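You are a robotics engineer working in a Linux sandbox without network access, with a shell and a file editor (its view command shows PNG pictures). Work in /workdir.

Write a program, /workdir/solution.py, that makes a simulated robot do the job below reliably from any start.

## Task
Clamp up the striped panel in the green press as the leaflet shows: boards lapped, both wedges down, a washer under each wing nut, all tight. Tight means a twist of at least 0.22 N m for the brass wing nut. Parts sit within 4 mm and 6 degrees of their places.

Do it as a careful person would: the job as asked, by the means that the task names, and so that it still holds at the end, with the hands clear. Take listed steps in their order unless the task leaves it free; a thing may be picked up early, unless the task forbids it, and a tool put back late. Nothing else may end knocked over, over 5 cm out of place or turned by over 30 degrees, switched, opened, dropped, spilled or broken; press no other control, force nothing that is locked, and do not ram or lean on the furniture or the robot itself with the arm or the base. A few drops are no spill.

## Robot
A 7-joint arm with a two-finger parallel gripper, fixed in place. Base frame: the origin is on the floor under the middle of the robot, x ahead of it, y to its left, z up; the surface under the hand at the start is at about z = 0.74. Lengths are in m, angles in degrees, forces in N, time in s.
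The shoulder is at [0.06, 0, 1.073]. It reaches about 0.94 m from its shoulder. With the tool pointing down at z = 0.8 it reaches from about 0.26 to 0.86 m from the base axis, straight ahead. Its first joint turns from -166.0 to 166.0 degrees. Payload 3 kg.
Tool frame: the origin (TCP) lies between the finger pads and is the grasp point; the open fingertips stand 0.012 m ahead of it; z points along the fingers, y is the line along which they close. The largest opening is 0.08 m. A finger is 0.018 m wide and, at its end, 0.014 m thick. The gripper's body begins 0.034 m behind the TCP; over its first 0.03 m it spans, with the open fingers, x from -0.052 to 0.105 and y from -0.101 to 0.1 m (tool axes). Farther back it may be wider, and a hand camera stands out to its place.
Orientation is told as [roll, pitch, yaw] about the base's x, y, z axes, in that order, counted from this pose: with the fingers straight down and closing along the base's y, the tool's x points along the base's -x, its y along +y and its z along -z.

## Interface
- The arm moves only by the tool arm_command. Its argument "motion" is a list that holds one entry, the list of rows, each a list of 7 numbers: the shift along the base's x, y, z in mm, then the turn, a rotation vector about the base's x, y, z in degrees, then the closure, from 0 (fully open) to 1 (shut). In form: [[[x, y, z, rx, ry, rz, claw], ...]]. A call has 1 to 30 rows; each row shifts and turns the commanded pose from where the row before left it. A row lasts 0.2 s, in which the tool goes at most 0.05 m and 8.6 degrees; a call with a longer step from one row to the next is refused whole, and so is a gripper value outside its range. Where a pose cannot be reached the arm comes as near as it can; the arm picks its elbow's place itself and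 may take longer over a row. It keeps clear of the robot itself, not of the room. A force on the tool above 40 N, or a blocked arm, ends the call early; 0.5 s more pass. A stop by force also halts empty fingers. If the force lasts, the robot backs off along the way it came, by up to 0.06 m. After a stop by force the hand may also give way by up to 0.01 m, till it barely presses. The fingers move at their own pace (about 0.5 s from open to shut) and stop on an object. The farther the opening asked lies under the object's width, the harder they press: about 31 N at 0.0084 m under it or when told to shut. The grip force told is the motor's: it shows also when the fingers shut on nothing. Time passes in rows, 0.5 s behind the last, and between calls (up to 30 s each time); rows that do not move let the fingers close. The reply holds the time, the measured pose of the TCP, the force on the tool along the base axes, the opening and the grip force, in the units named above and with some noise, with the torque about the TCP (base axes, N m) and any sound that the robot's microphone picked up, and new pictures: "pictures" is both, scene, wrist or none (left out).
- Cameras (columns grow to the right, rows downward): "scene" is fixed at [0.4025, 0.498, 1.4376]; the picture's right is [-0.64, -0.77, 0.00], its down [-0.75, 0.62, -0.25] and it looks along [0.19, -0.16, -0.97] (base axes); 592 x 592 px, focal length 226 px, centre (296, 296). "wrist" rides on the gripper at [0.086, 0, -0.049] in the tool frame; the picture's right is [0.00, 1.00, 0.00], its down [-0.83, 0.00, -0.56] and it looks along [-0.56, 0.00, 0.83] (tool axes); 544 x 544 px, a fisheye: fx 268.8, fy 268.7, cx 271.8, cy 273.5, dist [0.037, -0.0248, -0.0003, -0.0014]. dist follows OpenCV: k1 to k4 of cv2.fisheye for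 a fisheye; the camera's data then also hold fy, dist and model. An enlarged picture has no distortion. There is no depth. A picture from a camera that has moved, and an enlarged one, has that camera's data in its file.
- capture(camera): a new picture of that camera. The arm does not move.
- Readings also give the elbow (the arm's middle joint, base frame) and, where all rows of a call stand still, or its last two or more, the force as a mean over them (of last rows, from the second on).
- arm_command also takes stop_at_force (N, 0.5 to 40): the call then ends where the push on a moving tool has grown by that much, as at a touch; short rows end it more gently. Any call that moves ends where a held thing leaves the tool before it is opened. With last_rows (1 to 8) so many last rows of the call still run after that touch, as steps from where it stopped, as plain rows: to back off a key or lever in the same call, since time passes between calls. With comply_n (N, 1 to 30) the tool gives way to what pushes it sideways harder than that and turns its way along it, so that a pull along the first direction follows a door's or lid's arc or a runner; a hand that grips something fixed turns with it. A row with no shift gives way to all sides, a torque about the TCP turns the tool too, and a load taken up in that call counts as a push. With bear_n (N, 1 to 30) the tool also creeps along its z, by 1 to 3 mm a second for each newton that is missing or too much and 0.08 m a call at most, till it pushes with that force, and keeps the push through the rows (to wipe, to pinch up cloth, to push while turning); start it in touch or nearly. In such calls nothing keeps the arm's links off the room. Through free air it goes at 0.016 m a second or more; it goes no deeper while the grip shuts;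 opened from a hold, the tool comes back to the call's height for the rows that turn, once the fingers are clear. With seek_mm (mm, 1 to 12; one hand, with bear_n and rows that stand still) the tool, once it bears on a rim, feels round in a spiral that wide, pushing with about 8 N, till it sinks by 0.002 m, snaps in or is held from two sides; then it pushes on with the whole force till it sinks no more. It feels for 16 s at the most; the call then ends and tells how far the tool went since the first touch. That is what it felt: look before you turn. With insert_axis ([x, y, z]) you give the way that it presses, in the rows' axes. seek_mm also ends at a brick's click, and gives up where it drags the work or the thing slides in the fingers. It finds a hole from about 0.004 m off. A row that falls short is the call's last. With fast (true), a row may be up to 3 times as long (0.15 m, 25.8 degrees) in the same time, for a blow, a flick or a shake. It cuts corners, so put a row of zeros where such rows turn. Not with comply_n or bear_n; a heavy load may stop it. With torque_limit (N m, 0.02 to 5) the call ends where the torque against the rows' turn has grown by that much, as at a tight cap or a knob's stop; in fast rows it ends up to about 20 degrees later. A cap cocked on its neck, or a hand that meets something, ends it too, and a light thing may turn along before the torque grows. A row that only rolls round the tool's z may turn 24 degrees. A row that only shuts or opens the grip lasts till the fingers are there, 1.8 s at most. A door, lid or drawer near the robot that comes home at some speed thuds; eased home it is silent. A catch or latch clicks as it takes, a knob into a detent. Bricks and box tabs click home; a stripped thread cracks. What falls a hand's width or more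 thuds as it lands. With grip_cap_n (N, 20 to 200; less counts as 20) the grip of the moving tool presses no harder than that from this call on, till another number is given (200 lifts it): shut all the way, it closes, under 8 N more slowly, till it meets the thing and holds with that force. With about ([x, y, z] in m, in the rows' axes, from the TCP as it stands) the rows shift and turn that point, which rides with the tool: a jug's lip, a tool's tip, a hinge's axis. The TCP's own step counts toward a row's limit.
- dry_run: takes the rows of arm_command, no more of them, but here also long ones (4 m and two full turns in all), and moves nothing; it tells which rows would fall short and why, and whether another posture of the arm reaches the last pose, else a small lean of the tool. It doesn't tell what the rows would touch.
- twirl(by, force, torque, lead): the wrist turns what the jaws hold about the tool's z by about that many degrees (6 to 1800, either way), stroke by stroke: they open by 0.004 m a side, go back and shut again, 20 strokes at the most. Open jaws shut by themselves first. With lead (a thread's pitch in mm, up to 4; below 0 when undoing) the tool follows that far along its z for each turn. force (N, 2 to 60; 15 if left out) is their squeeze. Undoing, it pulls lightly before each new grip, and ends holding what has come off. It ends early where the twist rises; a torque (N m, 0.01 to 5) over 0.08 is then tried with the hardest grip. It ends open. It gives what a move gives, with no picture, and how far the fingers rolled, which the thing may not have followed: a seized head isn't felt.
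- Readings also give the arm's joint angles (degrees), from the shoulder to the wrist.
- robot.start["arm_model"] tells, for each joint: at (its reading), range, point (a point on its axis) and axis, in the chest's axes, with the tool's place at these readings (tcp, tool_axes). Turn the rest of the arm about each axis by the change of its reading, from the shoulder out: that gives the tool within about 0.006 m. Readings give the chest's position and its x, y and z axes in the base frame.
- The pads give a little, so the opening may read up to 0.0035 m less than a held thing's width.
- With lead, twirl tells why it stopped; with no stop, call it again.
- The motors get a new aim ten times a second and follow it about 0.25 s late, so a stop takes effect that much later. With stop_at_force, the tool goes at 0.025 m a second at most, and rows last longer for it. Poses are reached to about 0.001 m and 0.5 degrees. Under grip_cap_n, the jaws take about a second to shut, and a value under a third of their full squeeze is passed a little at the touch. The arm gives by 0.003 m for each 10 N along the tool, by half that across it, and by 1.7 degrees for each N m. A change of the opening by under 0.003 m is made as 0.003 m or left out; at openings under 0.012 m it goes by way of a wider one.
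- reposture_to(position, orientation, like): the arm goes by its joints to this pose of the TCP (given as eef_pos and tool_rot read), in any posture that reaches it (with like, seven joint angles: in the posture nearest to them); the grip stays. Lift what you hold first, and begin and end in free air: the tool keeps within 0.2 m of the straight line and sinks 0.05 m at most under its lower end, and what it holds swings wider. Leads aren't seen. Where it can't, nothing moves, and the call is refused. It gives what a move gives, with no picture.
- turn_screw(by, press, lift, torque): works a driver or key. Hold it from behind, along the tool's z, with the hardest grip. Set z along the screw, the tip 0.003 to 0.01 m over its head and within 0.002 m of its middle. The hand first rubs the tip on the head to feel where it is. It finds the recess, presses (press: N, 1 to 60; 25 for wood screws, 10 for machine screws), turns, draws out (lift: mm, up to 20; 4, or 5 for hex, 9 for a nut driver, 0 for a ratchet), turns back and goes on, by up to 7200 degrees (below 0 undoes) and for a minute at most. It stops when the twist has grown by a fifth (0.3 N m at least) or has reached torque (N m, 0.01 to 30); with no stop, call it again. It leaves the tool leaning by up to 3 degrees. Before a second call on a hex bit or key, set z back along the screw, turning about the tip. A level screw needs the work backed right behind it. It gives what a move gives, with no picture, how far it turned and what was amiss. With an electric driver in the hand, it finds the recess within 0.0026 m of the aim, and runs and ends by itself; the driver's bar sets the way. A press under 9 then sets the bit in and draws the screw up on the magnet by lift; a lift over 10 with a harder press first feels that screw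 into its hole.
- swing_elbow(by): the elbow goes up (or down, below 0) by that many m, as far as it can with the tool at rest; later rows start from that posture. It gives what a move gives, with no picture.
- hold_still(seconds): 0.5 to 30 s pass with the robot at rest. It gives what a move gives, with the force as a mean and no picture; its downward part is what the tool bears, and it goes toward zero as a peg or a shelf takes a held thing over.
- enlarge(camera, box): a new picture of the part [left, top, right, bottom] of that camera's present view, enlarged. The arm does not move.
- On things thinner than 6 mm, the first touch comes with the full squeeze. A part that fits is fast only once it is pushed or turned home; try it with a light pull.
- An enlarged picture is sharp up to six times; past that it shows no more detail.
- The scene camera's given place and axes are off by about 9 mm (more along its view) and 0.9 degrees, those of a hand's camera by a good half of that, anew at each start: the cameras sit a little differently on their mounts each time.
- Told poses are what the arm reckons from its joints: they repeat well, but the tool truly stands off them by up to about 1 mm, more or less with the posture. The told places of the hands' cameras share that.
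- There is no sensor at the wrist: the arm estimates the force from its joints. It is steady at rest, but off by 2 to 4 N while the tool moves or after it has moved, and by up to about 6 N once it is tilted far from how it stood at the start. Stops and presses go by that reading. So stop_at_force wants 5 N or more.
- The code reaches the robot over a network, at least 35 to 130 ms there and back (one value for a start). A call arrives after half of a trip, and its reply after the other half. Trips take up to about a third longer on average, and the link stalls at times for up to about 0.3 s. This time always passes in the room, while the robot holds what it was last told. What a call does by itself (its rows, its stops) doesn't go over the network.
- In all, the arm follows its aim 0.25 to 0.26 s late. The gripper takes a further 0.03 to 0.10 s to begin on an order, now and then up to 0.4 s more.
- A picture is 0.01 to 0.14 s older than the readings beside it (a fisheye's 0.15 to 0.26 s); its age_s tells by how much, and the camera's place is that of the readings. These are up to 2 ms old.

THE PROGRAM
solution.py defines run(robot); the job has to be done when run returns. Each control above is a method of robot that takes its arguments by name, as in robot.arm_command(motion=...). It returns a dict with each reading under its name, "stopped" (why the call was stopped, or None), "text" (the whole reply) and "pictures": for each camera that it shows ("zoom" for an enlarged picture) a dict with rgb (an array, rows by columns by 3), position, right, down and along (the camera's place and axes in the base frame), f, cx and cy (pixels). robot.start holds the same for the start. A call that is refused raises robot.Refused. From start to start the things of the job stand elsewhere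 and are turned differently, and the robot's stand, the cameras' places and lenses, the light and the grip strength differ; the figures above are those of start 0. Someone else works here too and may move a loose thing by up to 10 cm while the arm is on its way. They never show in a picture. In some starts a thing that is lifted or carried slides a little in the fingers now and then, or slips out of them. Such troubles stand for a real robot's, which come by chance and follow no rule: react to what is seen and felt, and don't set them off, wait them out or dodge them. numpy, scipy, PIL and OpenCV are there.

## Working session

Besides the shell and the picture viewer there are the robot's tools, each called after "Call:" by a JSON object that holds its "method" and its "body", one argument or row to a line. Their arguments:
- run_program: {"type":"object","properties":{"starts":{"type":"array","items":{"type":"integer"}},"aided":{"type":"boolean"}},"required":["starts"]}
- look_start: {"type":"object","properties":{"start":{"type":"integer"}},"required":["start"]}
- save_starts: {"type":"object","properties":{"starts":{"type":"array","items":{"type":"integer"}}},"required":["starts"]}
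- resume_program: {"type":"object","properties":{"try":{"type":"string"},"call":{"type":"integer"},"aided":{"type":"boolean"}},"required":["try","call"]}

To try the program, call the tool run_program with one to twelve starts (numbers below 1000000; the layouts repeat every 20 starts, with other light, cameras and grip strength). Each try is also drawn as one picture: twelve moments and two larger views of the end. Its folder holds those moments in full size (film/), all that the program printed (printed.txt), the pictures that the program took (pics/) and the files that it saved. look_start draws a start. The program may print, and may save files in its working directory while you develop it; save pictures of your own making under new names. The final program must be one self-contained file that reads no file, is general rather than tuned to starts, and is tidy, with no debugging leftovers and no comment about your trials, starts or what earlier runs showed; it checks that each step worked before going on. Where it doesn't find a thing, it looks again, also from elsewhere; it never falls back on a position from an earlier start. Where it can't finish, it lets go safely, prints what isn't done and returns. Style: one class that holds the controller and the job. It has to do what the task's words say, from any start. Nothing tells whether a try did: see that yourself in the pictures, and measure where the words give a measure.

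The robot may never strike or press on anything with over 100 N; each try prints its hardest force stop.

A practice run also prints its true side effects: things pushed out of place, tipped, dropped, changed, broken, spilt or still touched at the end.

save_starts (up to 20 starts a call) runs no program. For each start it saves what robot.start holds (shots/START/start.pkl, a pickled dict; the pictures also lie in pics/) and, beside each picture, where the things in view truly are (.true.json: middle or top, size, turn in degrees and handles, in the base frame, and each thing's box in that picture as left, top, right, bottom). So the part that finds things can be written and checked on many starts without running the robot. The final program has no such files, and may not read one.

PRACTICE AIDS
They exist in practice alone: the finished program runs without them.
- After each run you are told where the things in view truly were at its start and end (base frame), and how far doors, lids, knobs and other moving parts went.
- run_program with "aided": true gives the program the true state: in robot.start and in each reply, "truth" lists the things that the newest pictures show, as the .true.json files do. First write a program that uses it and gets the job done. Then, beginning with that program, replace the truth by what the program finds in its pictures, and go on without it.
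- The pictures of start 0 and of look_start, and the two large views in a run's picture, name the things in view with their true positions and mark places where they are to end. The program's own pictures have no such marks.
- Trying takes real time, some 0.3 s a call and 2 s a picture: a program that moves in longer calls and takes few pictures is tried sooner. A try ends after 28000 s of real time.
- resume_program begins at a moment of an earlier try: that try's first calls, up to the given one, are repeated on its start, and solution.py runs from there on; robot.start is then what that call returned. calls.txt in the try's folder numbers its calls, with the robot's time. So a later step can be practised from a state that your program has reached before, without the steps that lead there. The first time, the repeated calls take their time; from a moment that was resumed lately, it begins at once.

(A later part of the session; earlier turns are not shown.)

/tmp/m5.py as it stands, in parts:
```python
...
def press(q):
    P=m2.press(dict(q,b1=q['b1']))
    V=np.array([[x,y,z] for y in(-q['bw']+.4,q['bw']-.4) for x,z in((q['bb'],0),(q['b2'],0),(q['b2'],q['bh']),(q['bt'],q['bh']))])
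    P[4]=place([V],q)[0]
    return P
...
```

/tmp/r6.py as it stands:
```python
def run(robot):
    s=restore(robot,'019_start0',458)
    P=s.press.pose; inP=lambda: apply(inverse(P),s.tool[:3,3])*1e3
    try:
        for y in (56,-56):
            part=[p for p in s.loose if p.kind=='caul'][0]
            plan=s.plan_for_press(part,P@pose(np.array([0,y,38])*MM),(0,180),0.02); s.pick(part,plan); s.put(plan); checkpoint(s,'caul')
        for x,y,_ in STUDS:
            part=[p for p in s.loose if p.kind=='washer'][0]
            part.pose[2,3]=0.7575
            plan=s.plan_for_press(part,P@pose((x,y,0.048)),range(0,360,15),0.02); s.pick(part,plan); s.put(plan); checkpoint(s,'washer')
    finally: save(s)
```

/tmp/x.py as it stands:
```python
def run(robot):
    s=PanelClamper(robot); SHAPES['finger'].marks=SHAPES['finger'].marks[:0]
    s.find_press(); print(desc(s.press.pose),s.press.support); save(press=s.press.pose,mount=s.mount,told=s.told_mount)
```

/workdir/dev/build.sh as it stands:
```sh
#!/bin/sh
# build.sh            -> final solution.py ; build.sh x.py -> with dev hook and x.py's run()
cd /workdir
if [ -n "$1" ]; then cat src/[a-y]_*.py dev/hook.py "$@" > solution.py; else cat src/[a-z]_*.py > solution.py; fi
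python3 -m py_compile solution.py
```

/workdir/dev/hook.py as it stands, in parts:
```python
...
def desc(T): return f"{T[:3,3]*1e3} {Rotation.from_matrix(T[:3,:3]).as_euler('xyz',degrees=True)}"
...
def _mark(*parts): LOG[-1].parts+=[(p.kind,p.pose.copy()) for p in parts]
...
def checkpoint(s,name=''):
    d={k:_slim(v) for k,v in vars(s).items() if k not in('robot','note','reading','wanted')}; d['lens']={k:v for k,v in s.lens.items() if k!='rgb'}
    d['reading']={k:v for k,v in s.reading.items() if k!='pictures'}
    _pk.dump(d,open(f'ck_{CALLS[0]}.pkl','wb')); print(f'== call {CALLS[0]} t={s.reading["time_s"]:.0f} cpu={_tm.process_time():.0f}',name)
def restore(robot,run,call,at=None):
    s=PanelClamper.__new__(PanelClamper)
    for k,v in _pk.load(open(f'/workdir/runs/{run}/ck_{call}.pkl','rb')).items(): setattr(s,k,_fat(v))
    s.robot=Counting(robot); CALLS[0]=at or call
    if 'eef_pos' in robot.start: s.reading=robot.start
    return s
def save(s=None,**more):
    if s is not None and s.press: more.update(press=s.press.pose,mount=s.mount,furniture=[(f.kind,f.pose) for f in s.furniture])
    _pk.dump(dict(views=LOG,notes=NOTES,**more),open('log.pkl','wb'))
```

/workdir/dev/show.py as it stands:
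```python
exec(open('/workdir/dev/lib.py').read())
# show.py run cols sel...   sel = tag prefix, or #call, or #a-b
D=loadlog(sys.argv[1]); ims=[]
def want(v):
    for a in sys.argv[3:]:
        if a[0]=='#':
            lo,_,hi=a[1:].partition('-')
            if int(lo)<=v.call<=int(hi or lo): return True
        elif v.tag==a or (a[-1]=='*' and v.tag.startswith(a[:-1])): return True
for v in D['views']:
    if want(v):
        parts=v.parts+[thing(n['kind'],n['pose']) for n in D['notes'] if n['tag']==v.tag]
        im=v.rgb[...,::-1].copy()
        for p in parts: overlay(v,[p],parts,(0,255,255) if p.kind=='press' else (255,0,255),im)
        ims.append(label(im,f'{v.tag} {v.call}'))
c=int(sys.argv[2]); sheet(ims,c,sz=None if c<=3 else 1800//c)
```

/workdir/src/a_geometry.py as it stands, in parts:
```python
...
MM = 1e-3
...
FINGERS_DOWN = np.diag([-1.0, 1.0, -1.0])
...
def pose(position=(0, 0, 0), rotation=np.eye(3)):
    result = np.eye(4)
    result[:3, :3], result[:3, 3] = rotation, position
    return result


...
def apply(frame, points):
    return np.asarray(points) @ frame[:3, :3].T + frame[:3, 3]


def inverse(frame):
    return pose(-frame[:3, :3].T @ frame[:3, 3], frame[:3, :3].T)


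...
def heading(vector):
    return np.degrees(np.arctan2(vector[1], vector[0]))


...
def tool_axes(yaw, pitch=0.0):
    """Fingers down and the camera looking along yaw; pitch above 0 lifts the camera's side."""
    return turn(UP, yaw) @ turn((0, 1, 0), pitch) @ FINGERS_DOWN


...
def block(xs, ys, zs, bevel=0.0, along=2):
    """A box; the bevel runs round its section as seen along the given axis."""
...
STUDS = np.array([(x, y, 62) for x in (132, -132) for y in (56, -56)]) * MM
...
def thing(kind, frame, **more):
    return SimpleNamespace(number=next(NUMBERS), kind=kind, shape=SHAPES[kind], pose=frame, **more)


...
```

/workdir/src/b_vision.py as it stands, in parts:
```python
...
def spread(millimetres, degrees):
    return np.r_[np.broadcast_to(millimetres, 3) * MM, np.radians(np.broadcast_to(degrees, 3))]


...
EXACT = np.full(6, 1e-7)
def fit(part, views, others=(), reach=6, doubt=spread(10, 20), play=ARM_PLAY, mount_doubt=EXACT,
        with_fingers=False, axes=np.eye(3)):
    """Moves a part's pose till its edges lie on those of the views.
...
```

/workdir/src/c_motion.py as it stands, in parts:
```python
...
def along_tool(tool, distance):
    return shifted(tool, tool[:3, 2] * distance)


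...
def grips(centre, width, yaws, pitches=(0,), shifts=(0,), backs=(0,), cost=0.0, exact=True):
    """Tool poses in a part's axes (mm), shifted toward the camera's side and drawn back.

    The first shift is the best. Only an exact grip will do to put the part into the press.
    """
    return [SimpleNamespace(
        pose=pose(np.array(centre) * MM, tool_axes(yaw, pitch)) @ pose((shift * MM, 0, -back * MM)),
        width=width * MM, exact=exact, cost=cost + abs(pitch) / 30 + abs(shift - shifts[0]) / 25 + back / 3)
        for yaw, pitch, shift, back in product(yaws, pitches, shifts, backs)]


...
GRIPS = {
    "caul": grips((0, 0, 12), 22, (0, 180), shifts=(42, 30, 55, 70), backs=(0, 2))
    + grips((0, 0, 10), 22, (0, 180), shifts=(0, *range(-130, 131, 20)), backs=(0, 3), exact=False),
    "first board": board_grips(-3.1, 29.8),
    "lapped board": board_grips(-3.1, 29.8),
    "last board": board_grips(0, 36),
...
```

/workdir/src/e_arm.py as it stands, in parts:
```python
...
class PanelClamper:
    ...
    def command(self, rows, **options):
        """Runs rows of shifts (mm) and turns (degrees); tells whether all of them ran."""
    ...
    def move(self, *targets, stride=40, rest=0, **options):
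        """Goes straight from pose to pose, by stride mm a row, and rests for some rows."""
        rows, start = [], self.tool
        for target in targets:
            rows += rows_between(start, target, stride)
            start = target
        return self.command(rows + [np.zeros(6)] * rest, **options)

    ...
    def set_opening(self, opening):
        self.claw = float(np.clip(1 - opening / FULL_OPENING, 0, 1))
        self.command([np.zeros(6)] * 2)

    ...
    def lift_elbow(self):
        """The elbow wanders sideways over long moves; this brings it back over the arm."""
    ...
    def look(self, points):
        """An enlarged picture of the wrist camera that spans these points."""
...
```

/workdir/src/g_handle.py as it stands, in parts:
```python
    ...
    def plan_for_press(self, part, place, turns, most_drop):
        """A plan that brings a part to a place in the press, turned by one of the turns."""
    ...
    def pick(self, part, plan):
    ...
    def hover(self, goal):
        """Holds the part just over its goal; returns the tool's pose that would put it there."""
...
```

Call:
{"method": "resume_program", "body": {
  "try": "019_start0",
  "call": 458
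}}

```text
start 0: the program crashed; ended at 798 s after 20 calls; force stops 0; side effects: none; picture: runs/020_start0/film.png
truly, at the start (base frame, m): walnut edge board middle [0.543, 0.47, 0.755], turned -82.0 degrees; pale lapped board middle [0.517, 0.66, 0.755], turned -82.0 degrees; walnut lapped board middle [0.288, 0.632, 0.755], turned -1.0 degrees; pale lapped board middle [0.534, 0.534, 0.755], turned -82.0 degrees; walnut lapped board middle [0.525, 0.597, 0.755], turned -82.0 degrees; pale edge board middle [0.398, 0.583, 0.755], turned 8.0 degrees; beech wedge middle [0.335, 0.464, 0.774], turned -123.0 degrees; beech wedge middle [0.321, 0.414, 0.774], turned 31.0 degrees; oak caul middle [0.536, 0.021, 0.756], turned 2.0 degrees; thick washer middle [0.564, -0.184, 0.758], turned -88.0 degrees; oak caul middle [0.538, -0.027, 0.756], turned 2.0 degrees; thick washer middle [0.604, -0.182, 0.758], turned -88.0 degrees; oak caul middle [0.54, -0.075, 0.756], turned 2.0 degrees; thick washer middle [0.643, -0.18, 0.758], turned -88.0 degrees; oak caul middle [0.542, -0.123, 0.756], turned 2.0 degrees; thick washer middle [0.683, -0.179, 0.758], turned -88.0 degrees
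truly, at the end (base frame, m): walnut edge board middle [0.499, 0.326, 0.783], turned -83.0 degrees; pale lapped board middle [0.511, 0.238, 0.783], turned -83.0 degrees; walnut lapped board middle [0.515, 0.208, 0.783], turned -83.0 degrees; pale lapped board middle [0.504, 0.297, 0.783], turned -83.0 degrees; walnut lapped board middle [0.508, 0.267, 0.783], turned -83.0 degrees; pale edge board middle [0.518, 0.177, 0.783], turned -83.0 degrees; beech wedge middle [0.545, 0.15, 0.786], turned 97.0 degrees; beech wedge middle [0.501, 0.144, 0.786], turned -83.0 degrees; oak caul middle [0.536, 0.021, 0.756], turned 2.0 degrees; oak caul middle [0.566, 0.251, 0.798], turned 97.0 degrees; oak caul middle [0.566, 0.25, 0.768], turned 97.0 degrees; oak caul middle [0.455, 0.236, 0.768], turned 97.0 degrees; brass wing nut middle [0.485, -0.187, 0.759], turned -88.0 degrees; panel press middle [0.511, 0.244, 0.781], turned -83.0 degrees; clamped panel leaflet middle [0.805, 0.254, 0.873], turned -79.0 degrees; caul parts board middle [0.54, -0.089, 0.748], turned -88.0 degrees
  plan caul [537.16 -26.86 755.71] grip [-42.   0.  12.] [180.   0. 180.] slack 5.0 drop 0.0 cost 0.8 cpu 0.1
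  again [-0.09  0.1   0.17] rot 0.3 sup 0.81
  in hand [-0.09 -0.05  0.57] [-0.   -0.04 -0.02] sup 0.62 open 21.4
  drift [ 0.74 -0.28  0.01]
  drift [ 0.69 -0.15  0.01]
  placed [-0.03 56.09 38.51] [  0.09   0.14 179.96] sup 0.83
== call 478 t=798 cpu=2 caul
  plan caul [535.01  20.94 755.53] none cpu 0.2
Traceback (most recent call last):
  File "solution.py", line 1351, in run
    plan=s.plan_for_press(part,P@pose(np.array([0,y,38])*MM),(0,180),0.02); s.pick(part,plan); s.put(plan); checkpoint(s,'caul')
                                                                            ~~~~~~^^^^^^^^^^^
  File "solution.py", line 1198, in pick
    grip = plan.grip
           ^^^^^^^^^
AttributeError: 'NoneType' object has no attribute 'grip'
```

```bash
cd /workdir && python3 - <<'E'
p='/workdir/src/c_motion.py'; t=open(p).read()
t=t.replace('''    "caul": grips((0, 0, 12), 22, (0, 180), shifts=(42, 30, 55, 70), backs=(0, 2))
''','''    "caul": grips((0, 0, 12), 22, (0, 180), shifts=(42, 30, 55, 70), backs=(0, 2))
    + [grip for shift in range(10, 51, 5) for side in (1, -1)
       for grip in grips((side * shift, 0, 12), 22, [90 - 90 * side], [20], cost=0.5)]
''')
open(p,'w').write(t)
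E
sed -i "s/restore(robot,'019_start0',458)/restore(robot,'020_start0',478)/; s/for y in (56,-56):/for y in (-56,):/" /tmp/r6.py; dev/build.sh /tmp/r6.py
```

```text
(no output)
```

Call:
{"method": "resume_program", "body": {
  "try": "020_start0",
  "call": 478
}}

```text
start 0: the program crashed; ended at 798 s after 0 calls; force stops 0; side effects: none; picture: runs/021_start0/film.png
truly, at the start (base frame, m): walnut edge board middle [0.543, 0.47, 0.755], turned -82.0 degrees; pale lapped board middle [0.517, 0.66, 0.755], turned -82.0 degrees; walnut lapped board middle [0.288, 0.632, 0.755], turned -1.0 degrees; pale lapped board middle [0.534, 0.534, 0.755], turned -82.0 degrees; walnut lapped board middle [0.525, 0.597, 0.755], turned -82.0 degrees; pale edge board middle [0.398, 0.583, 0.755], turned 8.0 degrees; beech wedge middle [0.335, 0.464, 0.774], turned -123.0 degrees; beech wedge middle [0.321, 0.414, 0.774], turned 31.0 degrees; oak caul middle [0.536, 0.021, 0.756], turned 2.0 degrees; thick washer middle [0.564, -0.184, 0.758], turned -88.0 degrees; oak caul middle [0.538, -0.027, 0.756], turned 2.0 degrees; thick washer middle [0.604, -0.182, 0.758], turned -88.0 degrees; oak caul middle [0.54, -0.075, 0.756], turned 2.0 degrees; thick washer middle [0.643, -0.18, 0.758], turned -88.0 degrees; oak caul middle [0.542, -0.123, 0.756], turned 2.0 degrees; thick washer middle [0.683, -0.179, 0.758], turned -88.0 degrees
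truly, at the end (base frame, m): walnut edge board middle [0.499, 0.326, 0.783], turned -83.0 degrees; pale lapped board middle [0.511, 0.238, 0.783], turned -83.0 degrees; walnut lapped board middle [0.515, 0.208, 0.783], turned -83.0 degrees; pale lapped board middle [0.504, 0.297, 0.783], turned -83.0 degrees; walnut lapped board middle [0.508, 0.267, 0.783], turned -83.0 degrees; pale edge board middle [0.518, 0.177, 0.783], turned -83.0 degrees; beech wedge middle [0.545, 0.15, 0.786], turned 97.0 degrees; beech wedge middle [0.501, 0.144, 0.786], turned -83.0 degrees; oak caul middle [0.536, 0.021, 0.756], turned 2.0 degrees; oak caul middle [0.566, 0.251, 0.798], turned 97.0 degrees; oak caul middle [0.566, 0.25, 0.768], turned 97.0 degrees; oak caul middle [0.455, 0.236, 0.768], turned 97.0 degrees; brass wing nut middle [0.485, -0.187, 0.759], turned -88.0 degrees; panel press middle [0.511, 0.244, 0.781], turned -83.0 degrees; clamped panel leaflet middle [0.805, 0.254, 0.873], turned -79.0 degrees; caul parts board middle [0.54, -0.089, 0.748], turned -88.0 degrees
  plan caul [535.01  20.94 755.53] none cpu 0.5
Traceback (most recent call last):
  File "solution.py", line 1353, in run
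    plan=s.plan_for_press(part,P@pose(np.array([0,y,38])*MM),(0,180),0.02); s.pick(part,plan); s.put(plan); checkpoint(s,'caul')
                                                                            ~~~~~~^^^^^^^^^^^
  File "solution.py", line 1200, in pick
    grip = plan.grip
           ^^^^^^^^^
AttributeError: 'NoneType' object has no attribute 'grip'
```

```bash
cd /workdir && python3 - <<'E'
p='/workdir/src/c_motion.py'; t=open(p).read()
t=t.replace('''    + [grip for shift in range(10, 51, 5) for side in (1, -1)
       for grip in grips((side * shift, 0, 12), 22, [90 - 90 * side], [20], cost=0.5)]
''','''    + grips((0, 0, 12), 22, (0, 180), [20], shifts=(30, 25, 20, 15, 10), backs=(0, 2), cost=0.5)
''')
t=t.replace("pose=pose(np.array(centre) * MM, tool_axes(yaw, pitch)) @ pose((shift * MM, 0, -back * MM)),","pose=along_tool(pose((centre + shift * tool_axes(yaw)[:, 0]) * MM, tool_axes(yaw, pitch)), -back * MM),")
open(p,'w').write(t)
E
cat > dev/off.py <<'E'
# offline: exec this, then s=offline(run,call)
import glob,sys,time
exec(compile(''.join(open(f).read() for f in sorted(glob.glob('/workdir/src/[a-y]_*.py')))+open('/workdir/dev/hook.py').read(),'all','exec'))
def offline(run,call): return restore(SimpleNamespace(start={}),run,call)
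E
cat > /tmp/q.py <<'E'
exec(open('/workdir/dev/off.py').read())
s=offline('020_start0',478); P=s.press.pose
part=[p for p in s.loose if p.kind=='caul'][0]
plan=s.plan_for_press(part,P@pose(np.array([0,-56,38])*MM),(0,180),0.02)
for x,y,_ in STUDS:
    part=[p for p in s.loose if p.kind=='washer'][0]; part.pose[2,3]=0.7575
    plan=s.plan_for_press(part,P@pose((x,y,0.048)),range(0,360,15),0.02); s.loose.remove(part)
E
python3 /tmp/q.py;  dev/build.sh /tmp/r6.py
```

```text
  plan caul [535.01  20.94 755.53] grip [-30.   0.  12.] [180. -20. 180.] slack 5.0 drop 0.0 cost 2.6 cpu 0.6
  plan washer [ 681.76 -178.75  757.5 ] grip [ 0.   0.  10.8] [180.   0. 180.] slack 5.0 drop 1.5 cost 0.3 cpu 3.6
  plan washer [ 642.47 -180.35  757.5 ] grip [ 0.   0.  10.8] [180.   0. 180.] slack 5.0 drop 0.0 cost 0.0 cpu 0.3
  plan washer [ 602.94 -182.04  757.5 ] grip [ 0.   0.  10.8] [180.   0. 180.] slack 5.0 drop 1.0 cost 0.2 cpu 1.8
  plan washer [ 563.55 -183.72  757.5 ] grip [ 0.   0.  10.8] [180.   0.  60.] slack 5.0 drop 0.0 cost 0.0 cpu 0.3
```

Call:
{"method": "resume_program", "body": {
  "try": "020_start0",
  "call": 478
}}

```text
start 0: the program ran to its end; ended at 966 s after 100 calls; force stops 0; side effects: none; picture: runs/022_start0/film.png
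truly, at the start (base frame, m): walnut edge board middle [0.543, 0.47, 0.755], turned -82.0 degrees; pale lapped board middle [0.517, 0.66, 0.755], turned -82.0 degrees; walnut lapped board middle [0.288, 0.632, 0.755], turned -1.0 degrees; pale lapped board middle [0.534, 0.534, 0.755], turned -82.0 degrees; walnut lapped board middle [0.525, 0.597, 0.755], turned -82.0 degrees; pale edge board middle [0.398, 0.583, 0.755], turned 8.0 degrees; beech wedge middle [0.335, 0.464, 0.774], turned -123.0 degrees; beech wedge middle [0.321, 0.414, 0.774], turned 31.0 degrees; oak caul middle [0.536, 0.021, 0.756], turned 2.0 degrees; thick washer middle [0.564, -0.184, 0.758], turned -88.0 degrees; oak caul middle [0.538, -0.027, 0.756], turned 2.0 degrees; thick washer middle [0.604, -0.182, 0.758], turned -88.0 degrees; oak caul middle [0.54, -0.075, 0.756], turned 2.0 degrees; thick washer middle [0.643, -0.18, 0.758], turned -88.0 degrees; oak caul middle [0.542, -0.123, 0.756], turned 2.0 degrees; thick washer middle [0.683, -0.179, 0.758], turned -88.0 degrees
truly, at the end (base frame, m): walnut edge board middle [0.499, 0.326, 0.783], turned -83.0 degrees; pale lapped board middle [0.511, 0.238, 0.783], turned -83.0 degrees; walnut lapped board middle [0.515, 0.208, 0.783], turned -83.0 degrees; pale lapped board middle [0.504, 0.297, 0.783], turned -83.0 degrees; walnut lapped board middle [0.508, 0.267, 0.783], turned -83.0 degrees; pale edge board middle [0.518, 0.177, 0.783], turned -83.0 degrees; beech wedge middle [0.545, 0.15, 0.786], turned 97.0 degrees; beech wedge middle [0.501, 0.144, 0.786], turned -83.0 degrees; oak caul middle [0.454, 0.237, 0.798], turned 97.0 degrees; thick washer middle [0.439, 0.369, 0.808], turned 41.0 degrees; oak caul middle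 [0.566, 0.251, 0.798], turned 97.0 degrees; thick washer middle [0.55, 0.382, 0.808], turned -79.0 degrees; oak caul middle [0.566, 0.25, 0.768], turned 97.0 degrees; thick washer middle [0.472, 0.106, 0.808], turned -80.0 degrees; oak caul middle [0.454, 0.236, 0.768], turned 97.0 degrees; thick washer middle [0.582, 0.12, 0.808], turned -81.0 degrees
  plan caul [535.01  20.94 755.53] grip [-30.   0.  12.] [180. -20. 180.] slack 5.0 drop 0.0 cost 2.6 cpu 0.7
  again [-0.01  0.    0.12] rot 0.1 sup 0.62
  in hand [-0.61 -0.02 -0.1 ] [0.01 0.01 0.1 ] sup 0.82 open 21.2
  drift [ 0.35 -0.45 -0.  ]
  drift [ 0.41 -0.36 -0.  ]
  placed [ -0.11 -56.65  38.36] [  -0.03    0.74 -179.94] sup 0.83
== call 498 t=830 cpu=3 caul
  plan washer [ 681.76 -178.75  757.5 ] grip [ 0.   0.  10.8] [180.   0. 180.] slack 5.0 drop 1.5 cost 0.3 cpu 3.4
  again [ 0.21 -0.23  0.2 ] rot 0.1 sup 0.85
  in hand [-0.01  0.07 -0.2 ] [ 0.01  0.26 -0.  ] sup 0.66 open 22.7
  drift [0.16 0.05 0.  ]
  drift [0.89 0.09 0.  ]
  placed [131.15  55.35  48.49] [ 0.07 -0.42 89.99] sup 0.71
== call 518 t=865 cpu=7 washer
  plan washer [ 642.47 -180.35  757.5 ] grip [ 0.   0.  10.8] [180.   0. 180.] slack 5.0 drop 3.0 cost 0.6 cpu 8.6
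  again [ 0.06 -0.09  0.28] rot 0.1 sup 0.85
  in hand [-0.52  0.11 -0.18] [ 0.02 -0.31 -0.  ] sup 0.67 open 22.7
  drift [ 0.75 -0.01 -0.  ]
  drift [ 1.16 -0.09  0.  ]
  placed [132.04 -56.02  48.49] [ 0.18 -0.51 90.  ] sup 0.65
== call 538 t=902 cpu=15 washer
  plan washer [ 602.94 -182.04  757.5 ] grip [ 0.   0.  10.8] [180.   0. 180.] slack 5.0 drop 1.0 cost 0.2 cpu 1.8
  again [ 0.1  -0.14  0.23] rot 0.1 sup 0.86
  in hand [-0.88  0.04  0.16] [-0.01  0.67 -0.  ] sup 0.71 open 22.7
  drift [ 0.21  0.36 -0.  ]
  drift [0.08 0.2  0.  ]
  placed [-131.87   56.49   48.27] [ 0.1  -0.06 90.  ] sup 0.60
== call 558 t=934 cpu=18 washer
  plan washer [ 563.55 -183.72  757.5 ] grip [ 0.   0.  10.8] [180.   0.  60.] slack 5.0 drop 0.0 cost 0.0 cpu 0.2
  again [0.88 0.37 0.37] rot 0.1 sup 0.83
  in hand [ 0.16 -0.01  0.14] [-0.01  0.76 -0.  ] sup 0.65 open 22.3
  drift [ 0.34  0.15 -0.  ]
  drift [ 0.44  0.13 -0.  ]
  placed [-132.22  -56.05   48.36] [  -0.07    0.03 -150.  ] sup 0.69
== call 578 t=966 cpu=18 washer
```

```bash
cd /workdir && python3 dev/show.py 022_start0 4 '#478-580'
```

```text
(no output)
```

View /tmp/a.png

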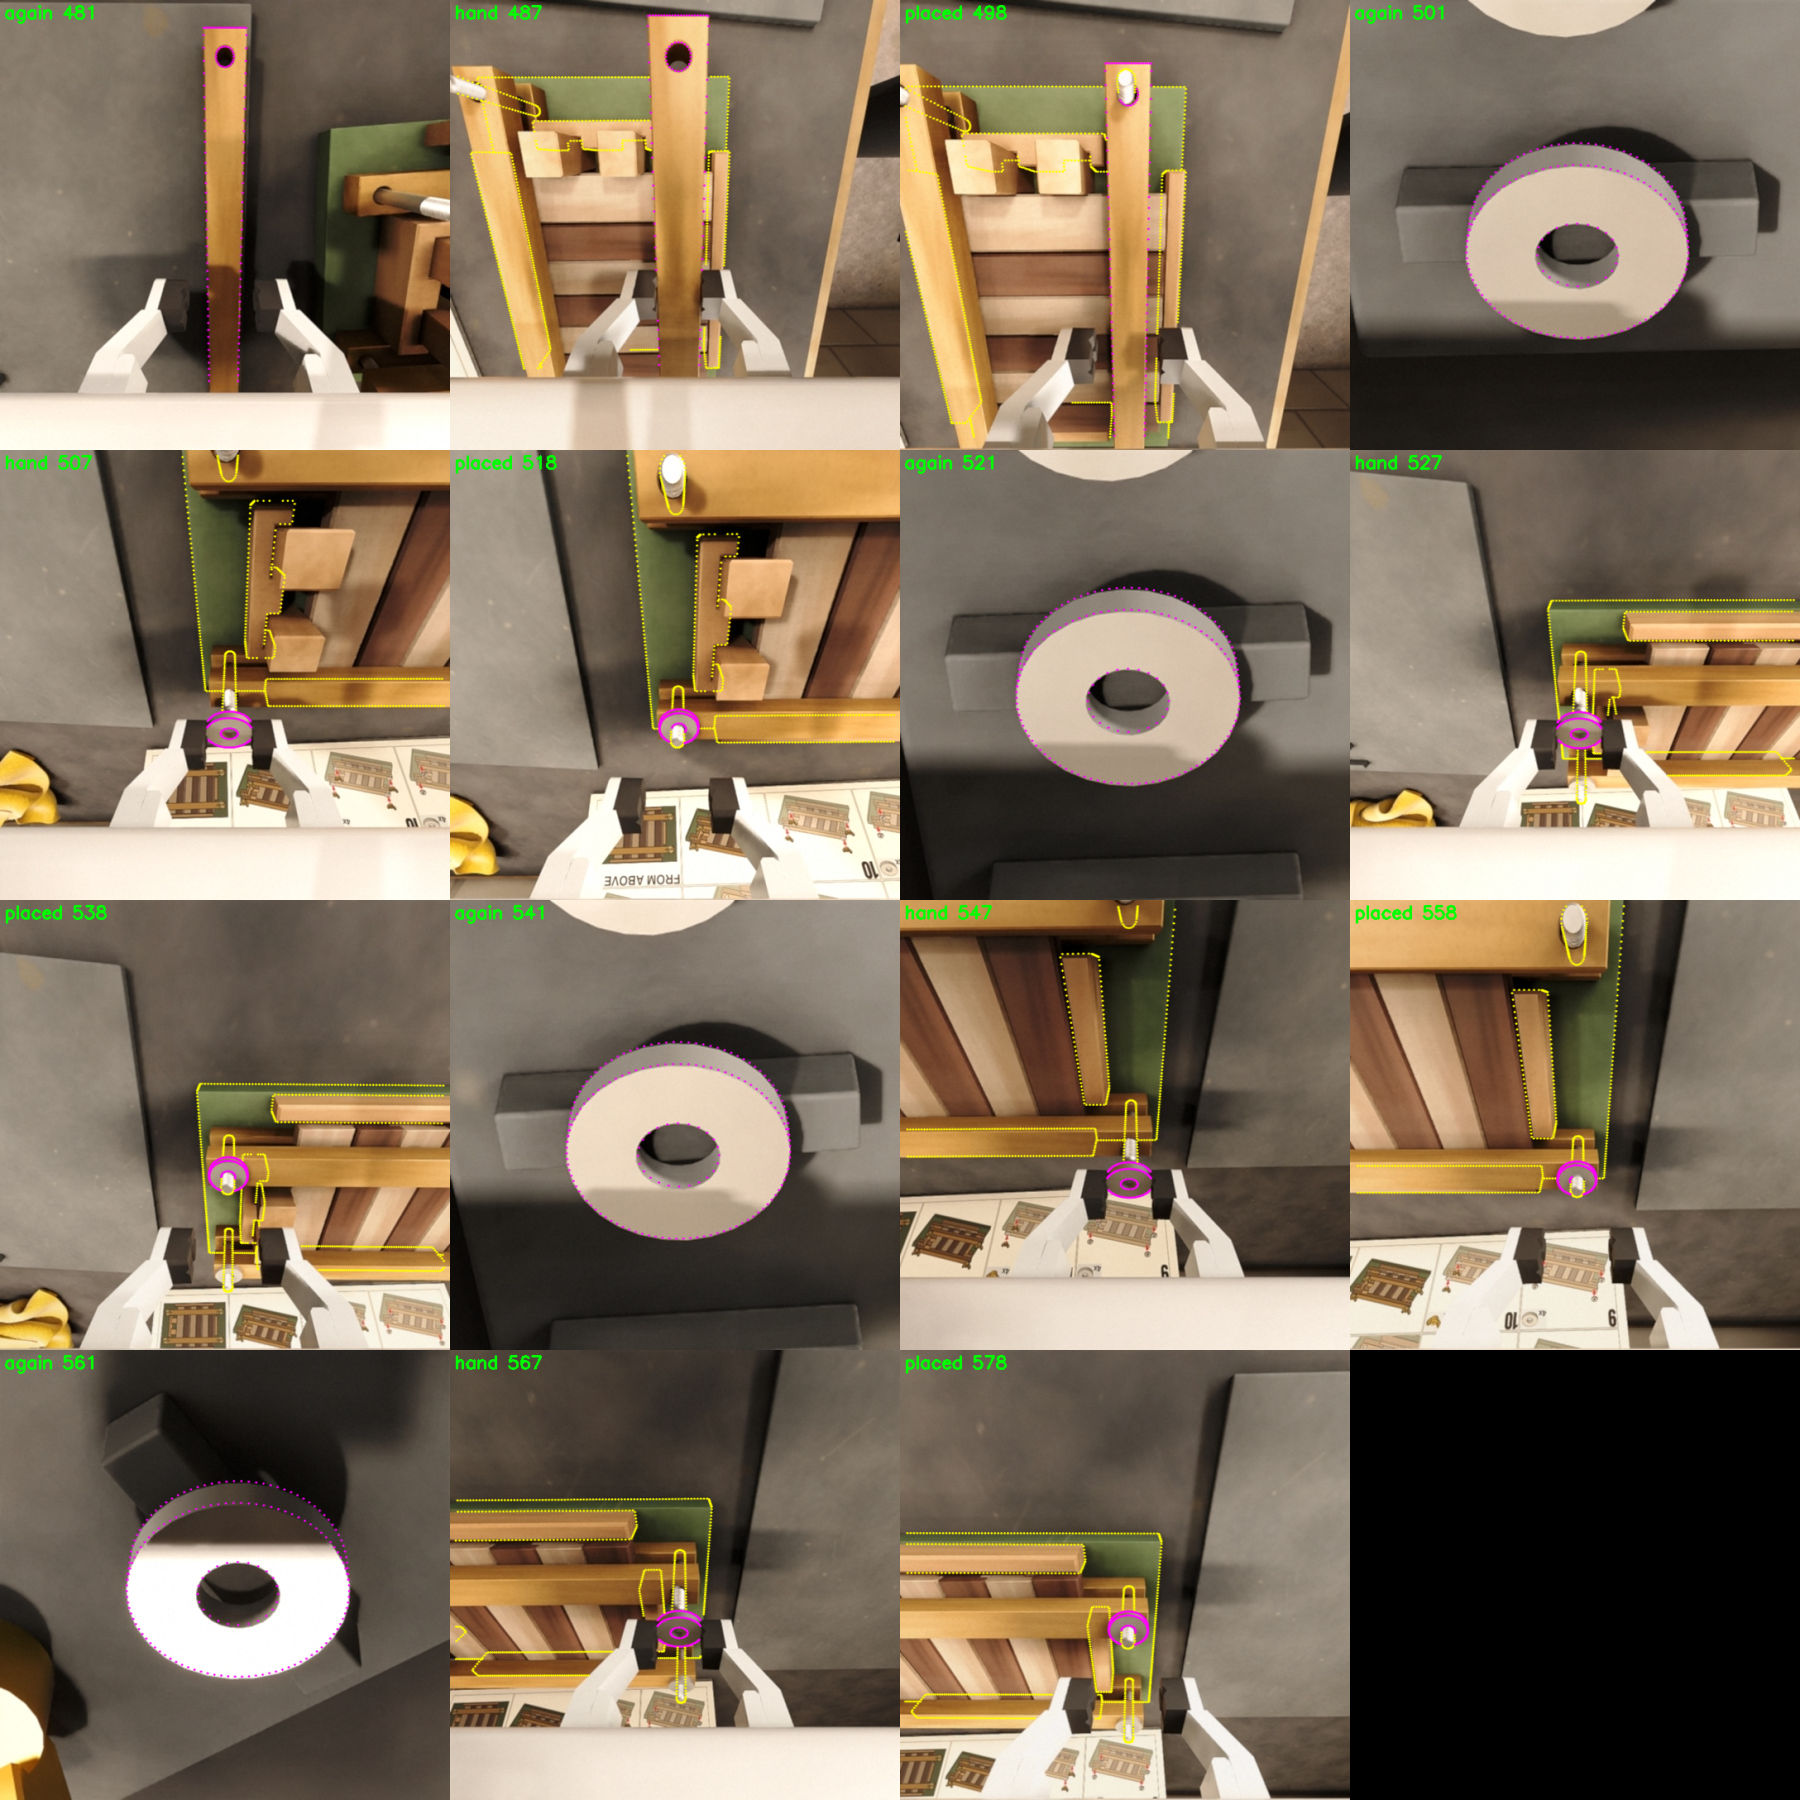

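```bash
cd /workdir
cat > /tmp/r7.py <<'E'
def run(robot):
    s=restore(robot,'022_start0',578)
    P=s.press.pose; inP=lambda: apply(inverse(P),s.tool[:3,3])*1e3
    def st(t=''): print(t,inP(),'yaw %.1f'%s.reading['tool_rot'][2],'q7 %.0f'%s.reading['joint angles'][6],P[:3,:3].T@s.reading['force'],'Tz %.3f'%s.reading['ft_torque'][2],'op %.1f'%(s.opening*1e3),'t %.1f'%s.reading['time_s'])
    Z=np.zeros(6)
    try:
        part=[p for p in s.loose if p.kind=='nut'][0]
        x,y,_=STUDS[0]
        plan=s.plan_for_press(part,P@pose((x,y,0.0675)),(0,),0.02); s.pick(part,plan)
        az=heading(apply(P,STUDS[0]))
        tool=pose(apply(P,(x,y,0.076)),tool_axes(az+135))
        seated=s.hover(tool@part.in_hand); st('hover'); checkpoint(s,'nut hover')
        s.command([Z]*3); st()
        for i in range(8):
            s.command([[0,0,-1.2,0,0,0],Z,Z]); st('down')
            if s.reading['force'][2]>5: break
        checkpoint(s,'on stud')
        for k in range(3):
            for i in range(4):
                s.command([[0,0,0,0,0,-15]]*3,bear_n=5); st('turn')
            if k==0: print(s.reading['text'])
            s.look(apply(s.tool, block((-25, 25), (-30, 30), (-5, 30)) * MM))
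            s.set_opening(0.05); st('open')
            s.command([[0,0,0,0,0,22.5]]*8+[Z]); st('back')
            s.look(apply(s.tool, block((-25, 25), (-30, 30), (-5, 30)) * MM))
            s.set_opening(0); st('shut')
        checkpoint(s,'3 strokes')
    finally: save(s)
E
dev/build.sh /tmp/r7.py
```

```text
(no output)
```

Call:
{"method": "resume_program", "body": {
  "try": "022_start0",
  "call": 578
}}

```text
start 0: the program ran to its end; ended at 1038 s after 55 calls; force stops 0; side effects: bp nut3 is still touched; picture: runs/023_start0/film.png
truly, at the start (base frame, m): walnut edge board middle [0.543, 0.47, 0.755], turned -82.0 degrees; pale lapped board middle [0.517, 0.66, 0.755], turned -82.0 degrees; walnut lapped board middle [0.288, 0.632, 0.755], turned -1.0 degrees; pale lapped board middle [0.534, 0.534, 0.755], turned -82.0 degrees; walnut lapped board middle [0.525, 0.597, 0.755], turned -82.0 degrees; pale edge board middle [0.398, 0.583, 0.755], turned 8.0 degrees; beech wedge middle [0.335, 0.464, 0.774], turned -123.0 degrees; beech wedge middle [0.321, 0.414, 0.774], turned 31.0 degrees; oak caul middle [0.536, 0.021, 0.756], turned 2.0 degrees; thick washer middle [0.564, -0.184, 0.758], turned -88.0 degrees; oak caul middle [0.538, -0.027, 0.756], turned 2.0 degrees; thick washer middle [0.604, -0.182, 0.758], turned -88.0 degrees; oak caul middle [0.54, -0.075, 0.756], turned 2.0 degrees; thick washer middle [0.643, -0.18, 0.758], turned -88.0 degrees; oak caul middle [0.542, -0.123, 0.756], turned 2.0 degrees; thick washer middle [0.683, -0.179, 0.758], turned -88.0 degrees
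truly, at the end (base frame, m): walnut edge board middle [0.5, 0.326, 0.783], turned -83.0 degrees; pale lapped board middle [0.511, 0.238, 0.783], turned -83.0 degrees; walnut lapped board middle [0.515, 0.208, 0.783], turned -83.0 degrees; pale lapped board middle [0.505, 0.297, 0.783], turned -83.0 degrees; walnut lapped board middle [0.508, 0.267, 0.783], turned -83.0 degrees; pale edge board middle [0.519, 0.177, 0.783], turned -83.0 degrees; beech wedge middle [0.545, 0.15, 0.786], turned 97.0 degrees; beech wedge middle [0.501, 0.144, 0.786], turned -83.0 degrees; oak caul middle [0.455, 0.236, 0.798], turned 97.0 degrees; thick washer middle [0.439, 0.369, 0.808], turned 41.0 degrees; oak caul middle [0.566, 0.251, 0.798], turned 97.0 degrees; thick washer middle [0.551, 0.382, 0.808], turned -79.0 degrees; oak caul middle [0.567, 0.25, 0.768], turned 97.0 degrees; thick washer middle [0.472, 0.106, 0.808], turned -80.0 degrees; oak caul middle [0.455, 0.236, 0.768], turned 97.0 degrees; thick washer middle [0.582, 0.12, 0.808], turned -81.0 degrees
[131.84  57.5   74.14] yaw 146.5 q7 -137 [-1.28 -2.27  2.5 ] Tz 0.020 op 18.1 t 1006.3
== call 606 t=1006 cpu=1 on stud
turn [131.93  57.39  74.04] yaw 101.6 q7 -95 [-0.53 -4.37  2.59] Tz -0.040 op 18.1 t 1007.5
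turn [131.92  57.29  73.84] yaw 56.5 q7 -55 [ 2.06 -5.49  2.39] Tz -0.030 op 18.1 t 1008.7
turn [131.71  57.21  73.64] yaw 11.7 q7 -16 [ 1.71 -4.14  5.6 ] Tz -0.060 op 18.1 t 1009.9
turn [131.69  57.11  73.34] yaw -33.7 q7 24 [ 0.31 -4.07  1.8 ] Tz -0.010 op 18.1 t 1011.1
time_s: 1011.1
eef_pos: [0.5822, 0.1198, 0.8325]
tool_rot: [0.1, 2.0, -33.7]
force: [-4.0, -0.8, 1.8]
ft_torque: [0.25, -0.07, -0.01]
gripper_width: 0.0181
gripper_force: 30.7
joint angles: [51.7, 27.7, -37.4, 127.5, 32.3, 35.5, 23.7]
elbow: [0.2258, 0.13, 1.3221]
joints allow a turn about the tool's z of: [110.0, -290.0]
chest position: [-0.0001, 0.0001, 1.073]
chest axes: [[1.0, 0.0, 0.0001], [0.0, 1.0, 0.0], [-0.0001, 0.0, 1.0]]
open [131.69  57.11  73.34] yaw -33.7 q7 24 [ 2.44  0.21 -0.4 ] Tz -0.010 op 50.2 t 1012.9
back [132.02  58.18  71.94] yaw 146.6 q7 -134 [-0.86  2.02 -0.3 ] Tz -0.080 op 50.2 t 1015.3
shut [132.41  58.04  71.94] yaw 146.4 q7 -133 [-0.85  1.31 -0.1 ] Tz -0.080 op 18.1 t 1016.7
turn [132.66  57.6   71.84] yaw 101.1 q7 -91 [ 2.66 -6.27  5.69] Tz 0.070 op 18.1 t 1018.0
turn [132.5   57.12  71.64] yaw 56.5 q7 -52 [ 1.57 -6.14  6.29] Tz 0.050 op 18.1 t 1019.2
turn [131.66  56.82  71.54] yaw 11.4 q7 -12 [ 2.06 -5.49  3.09] Tz -0.010 op 18.1 t 1020.4
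turn [131.19  57.08  71.34] yaw -33.4 q7 27 [-2.64 -6.84  4.69] Tz -0.110 op 18.1 t 1021.6
open [131.19  57.08  71.34] yaw -33.4 q7 27 [ 0.36 -0.35 -0.1 ] Tz -0.150 op 50.2 t 1023.4
back [132.75  58.3   69.04] yaw 146.7 q7 -131 [1.62 0.91 0.6 ] Tz -0.030 op 50.2 t 1025.8
shut [132.66  58.41  69.04] yaw 146.5 q7 -131 [0.87 1.4  0.6 ] Tz -0.050 op 18.1 t 1027.2
turn [132.98  57.77  68.84] yaw 101.4 q7 -89 [ 3.34 -5.65  5.5 ] Tz -0.130 op 18.1 t 1028.4
turn [132.68  56.9   68.74] yaw 56.6 q7 -50 [ 1.72 -6.56  5.99] Tz -0.010 op 18.1 t 1029.6
turn [131.91  56.39  68.44] yaw 11.2 q7 -10 [ 1.7  -5.95  1.99] Tz 0.020 op 18.1 t 1030.8
turn [131.18  56.98  68.34] yaw -33.6 q7 29 [-1.18 -5.6   4.19] Tz 0.040 op 18.1 t 1032.0
open [131.16  56.88  68.44] yaw -33.6 q7 29 [ 0.38  0.66 -1.6 ] Tz 0.030 op 50.2 t 1033.8
back [132.7   58.71  66.44] yaw 146.4 q7 -128 [1.66 0.4  0.5 ] Tz -0.040 op 50.2 t 1036.3
shut [132.6   58.73  66.44] yaw 146.4 q7 -128 [1.74 0.19 0.2 ] Tz -0.050 op 18.3 t 1037.6
== call 633 t=1038 cpu=2 3 strokes
```

```bash
cd /workdir && head -20 runs/023_start0/printed.txt; python3 dev/show.py 023_start0 4 '#578-640'
```

```text
  plan nut [ 524.38 -185.33  753.09] grip [ 0.  0. 11.] [180.   0.  -0.] slack 5.0 drop 0.0 cost 1.6 cpu 0.1
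  again [ 0.46 -0.19  0.1 ] rot 0.7 sup 0.79
  in hand [-0.5  -0.08  0.1 ] [ 0.02 -1.44 -0.02] sup 0.60 open 18.1
  drift [0.76 0.25 0.  ]
  in hand [-0.85  0.01  0.53] [ 0.01 -0.59 -0.01] sup 0.59 open 18.1
  drift [0.9  0.54 0.  ]
hover [132.5   58.01  82.24] yaw 146.5 q7 -137 [0.43 0.25 0.5 ] Tz -0.070 op 18.1 t 995.4
== call 597 t=995 cpu=1 nut hover
 [132.6   58.    82.24] yaw 146.5 q7 -137 [0.43 0.25 0.7 ] Tz -0.070 op 18.1 t 996.6
down [132.3   58.04  81.14] yaw 146.5 q7 -137 [ 0.63  1.03 -0.5 ] Tz -0.130 op 18.1 t 997.8
down [132.39  57.93  80.14] yaw 146.5 q7 -137 [0.91 1.7  0.5 ] Tz -0.110 op 18.1 t 999.0
down [132.49  57.92  79.04] yaw 146.5 q7 -137 [0.62 0.13 0.1 ] Tz -0.060 op 18.1 t 1000.2
down [132.11  58.06  78.14] yaw 146.5 q7 -137 [0.79 0.71 0.2 ] Tz -0.010 op 18.1 t 1001.4
down [132.    57.98  77.94] yaw 146.5 q7 -137 [1.04 0.27 2.4 ] Tz -0.010 op 18.1 t 1002.6
down [132.17  57.76  75.54] yaw 146.5 q7 -137 [ 0.31 -0.74  1.5 ] Tz -0.070 op 18.1 t 1003.8
down [131.84  57.5   74.14] yaw 146.5 q7 -137 [-0.16  0.32 -1.4 ] Tz 0.040 op 18.1 t 1005.0
down [131.84  57.5   74.14] yaw 146.5 q7 -137 [-1.28 -2.27  2.5 ] Tz 0.020 op 18.1 t 1006.3
== call 606 t=1006 cpu=1 on stud
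turn [131.93  57.39  74.04] yaw 101.6 q7 -95 [-0.53 -4.37  2.59] Tz -0.040 op 18.1 t 1007.5
turn [131.92  57.29  73.84] yaw 56.5 q7 -55 [ 2.06 -5.49  2.39] Tz -0.030 op 18.1 t 1008.7
```

View /tmp/a.png

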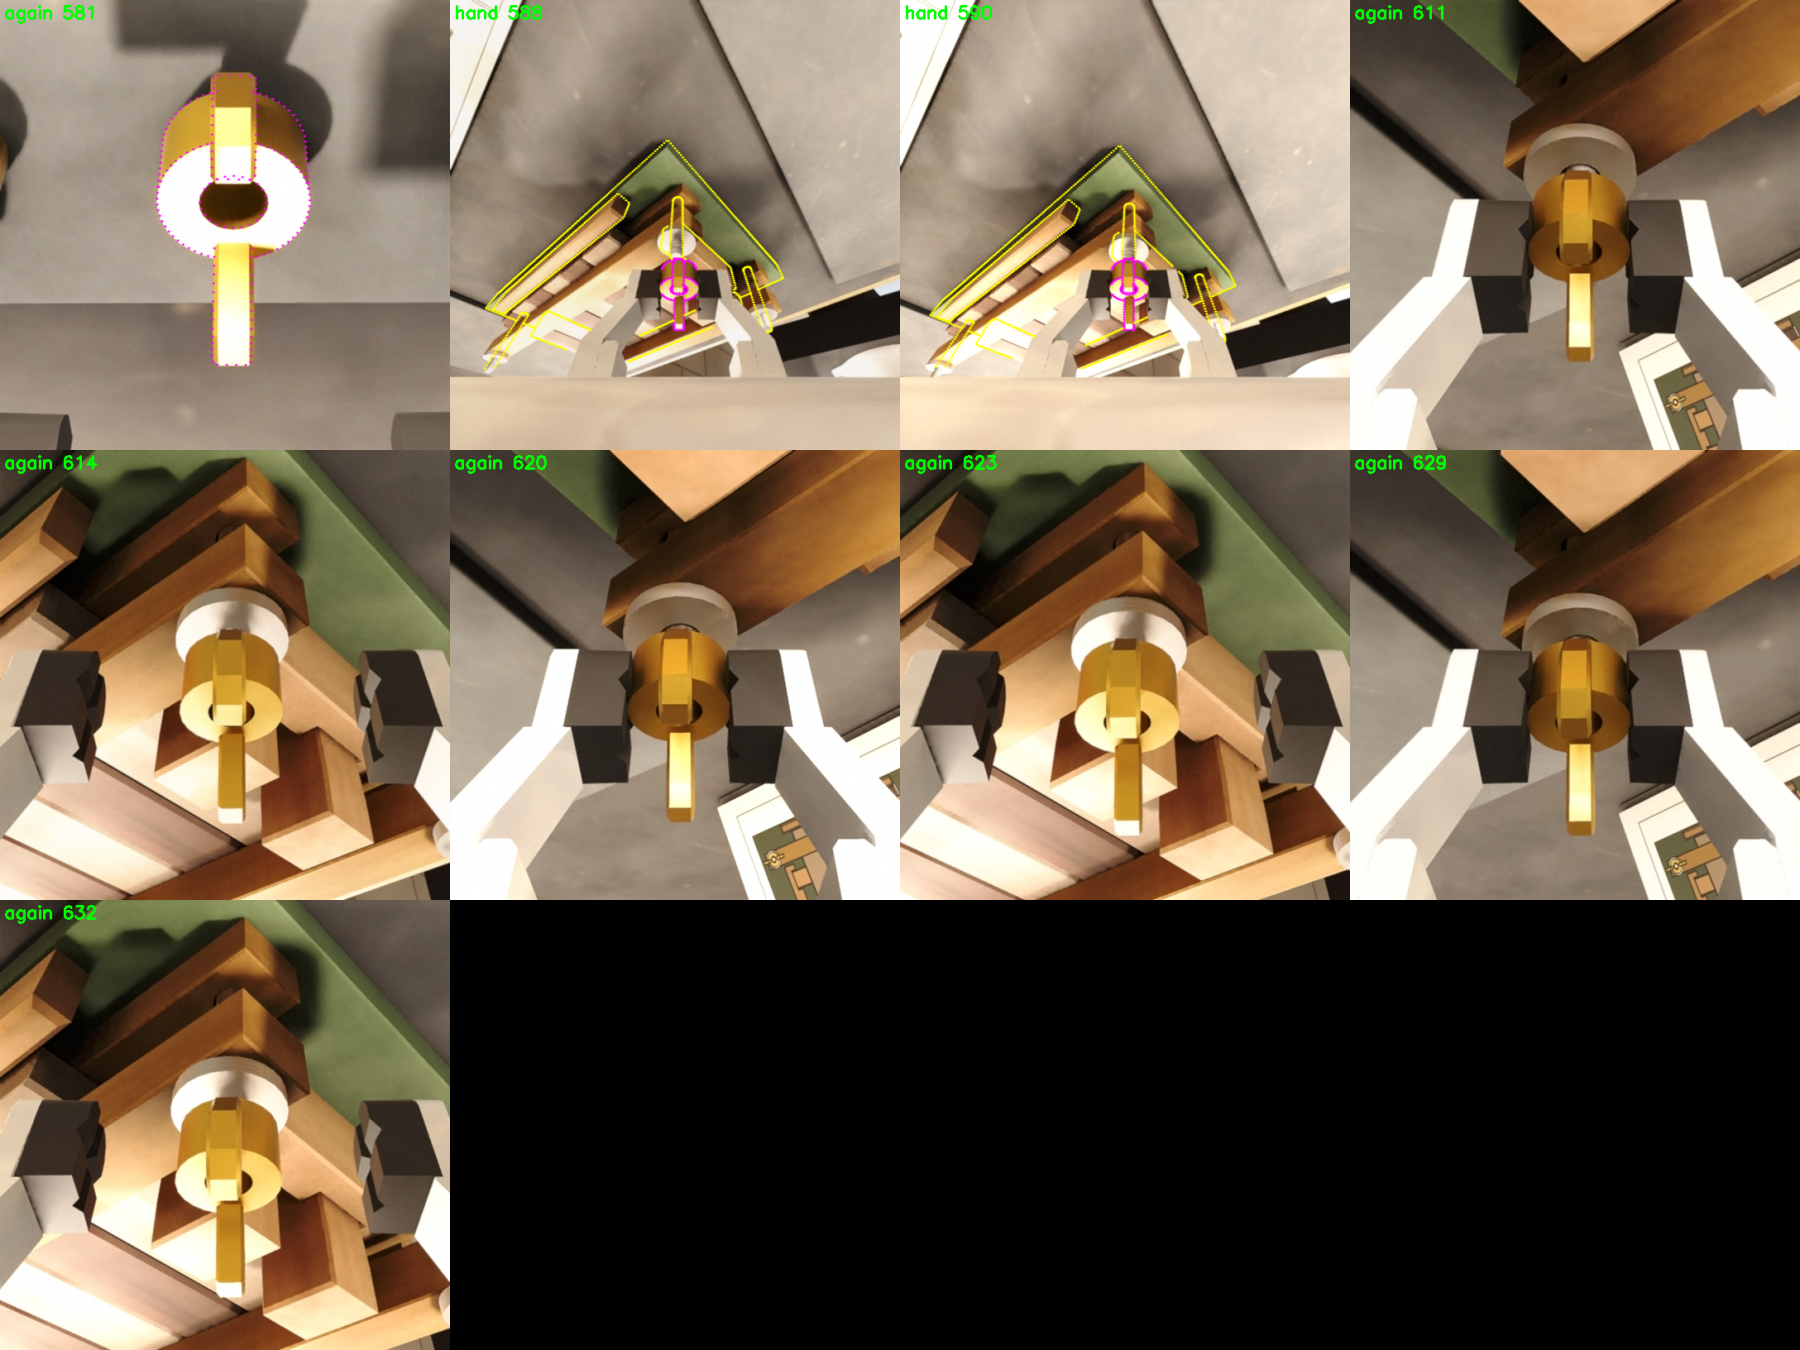

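```bash
cd /workdir && cat > /tmp/r8.py <<'E'
def run(robot):
    s=restore(robot,'023_start0',633)
    P=s.press.pose; inP=lambda: apply(inverse(P),s.tool[:3,3])*1e3
    def st(t=''): print(t,inP(),np.array(s.reading['tool_rot']),'q7 %.0f'%s.reading['joint angles'][6],P[:3,:3].T@s.reading['force'],'Tz %.3f'%s.reading['ft_torque'][2],'op %.1f'%(s.opening*1e3),'t %.1f'%s.reading['time_s'])
    Z=np.zeros(6); s.held=None
    try:
        at=lambda z,yaw: pose(apply(P,np.array([131.8,56.9,z])*MM),tool_axes(yaw))
        s.set_opening(0.05); s.move(at(120,120)); s.lift_elbow(); print(s.reading['joint angles'])
        nut=thing('nut',at(61,146.5)@pose(rotation=FINGERS_DOWN)); yaw=146.5; z=70
        for k in range(16):
            s.move(at(z+4,yaw),at(z,yaw),rest=2)
            v=s.look(apply(s.tool, block((-25, 25), (-25, 25), (-10, 25)) * MM))
            fit(nut,[v],s.fixed,reach=2,doubt=spread((.1,.1,2),(.1,.1,5)),play=EXACT); _mark(nut); print('nut',desc(inverse(P)@nut.pose),'%.2f'%nut.support)
            z=(inverse(P)@nut.pose)[2,3]/MM+9.5
            s.set_opening(0); st('shut')
            ok=s.command([[0,0,-0.08,0,0,-20]]*9,torque_limit=0.2); st('turned')
            if not ok: checkpoint(s,'tight?'); print(s.reading['text']); break
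            s.set_opening(0.05)
        for i in range(5):
            s.command([Z]*4); st('rest')
        for i in range(6):
            s.command([[0,0,0,0,0,-3]]+[Z]*4); st('more')
            if abs(s.reading['ft_torque'][2])>0.45: break
    finally: save(s)
E
dev/build.sh /tmp/r8.py
```

```text
(no output)
```

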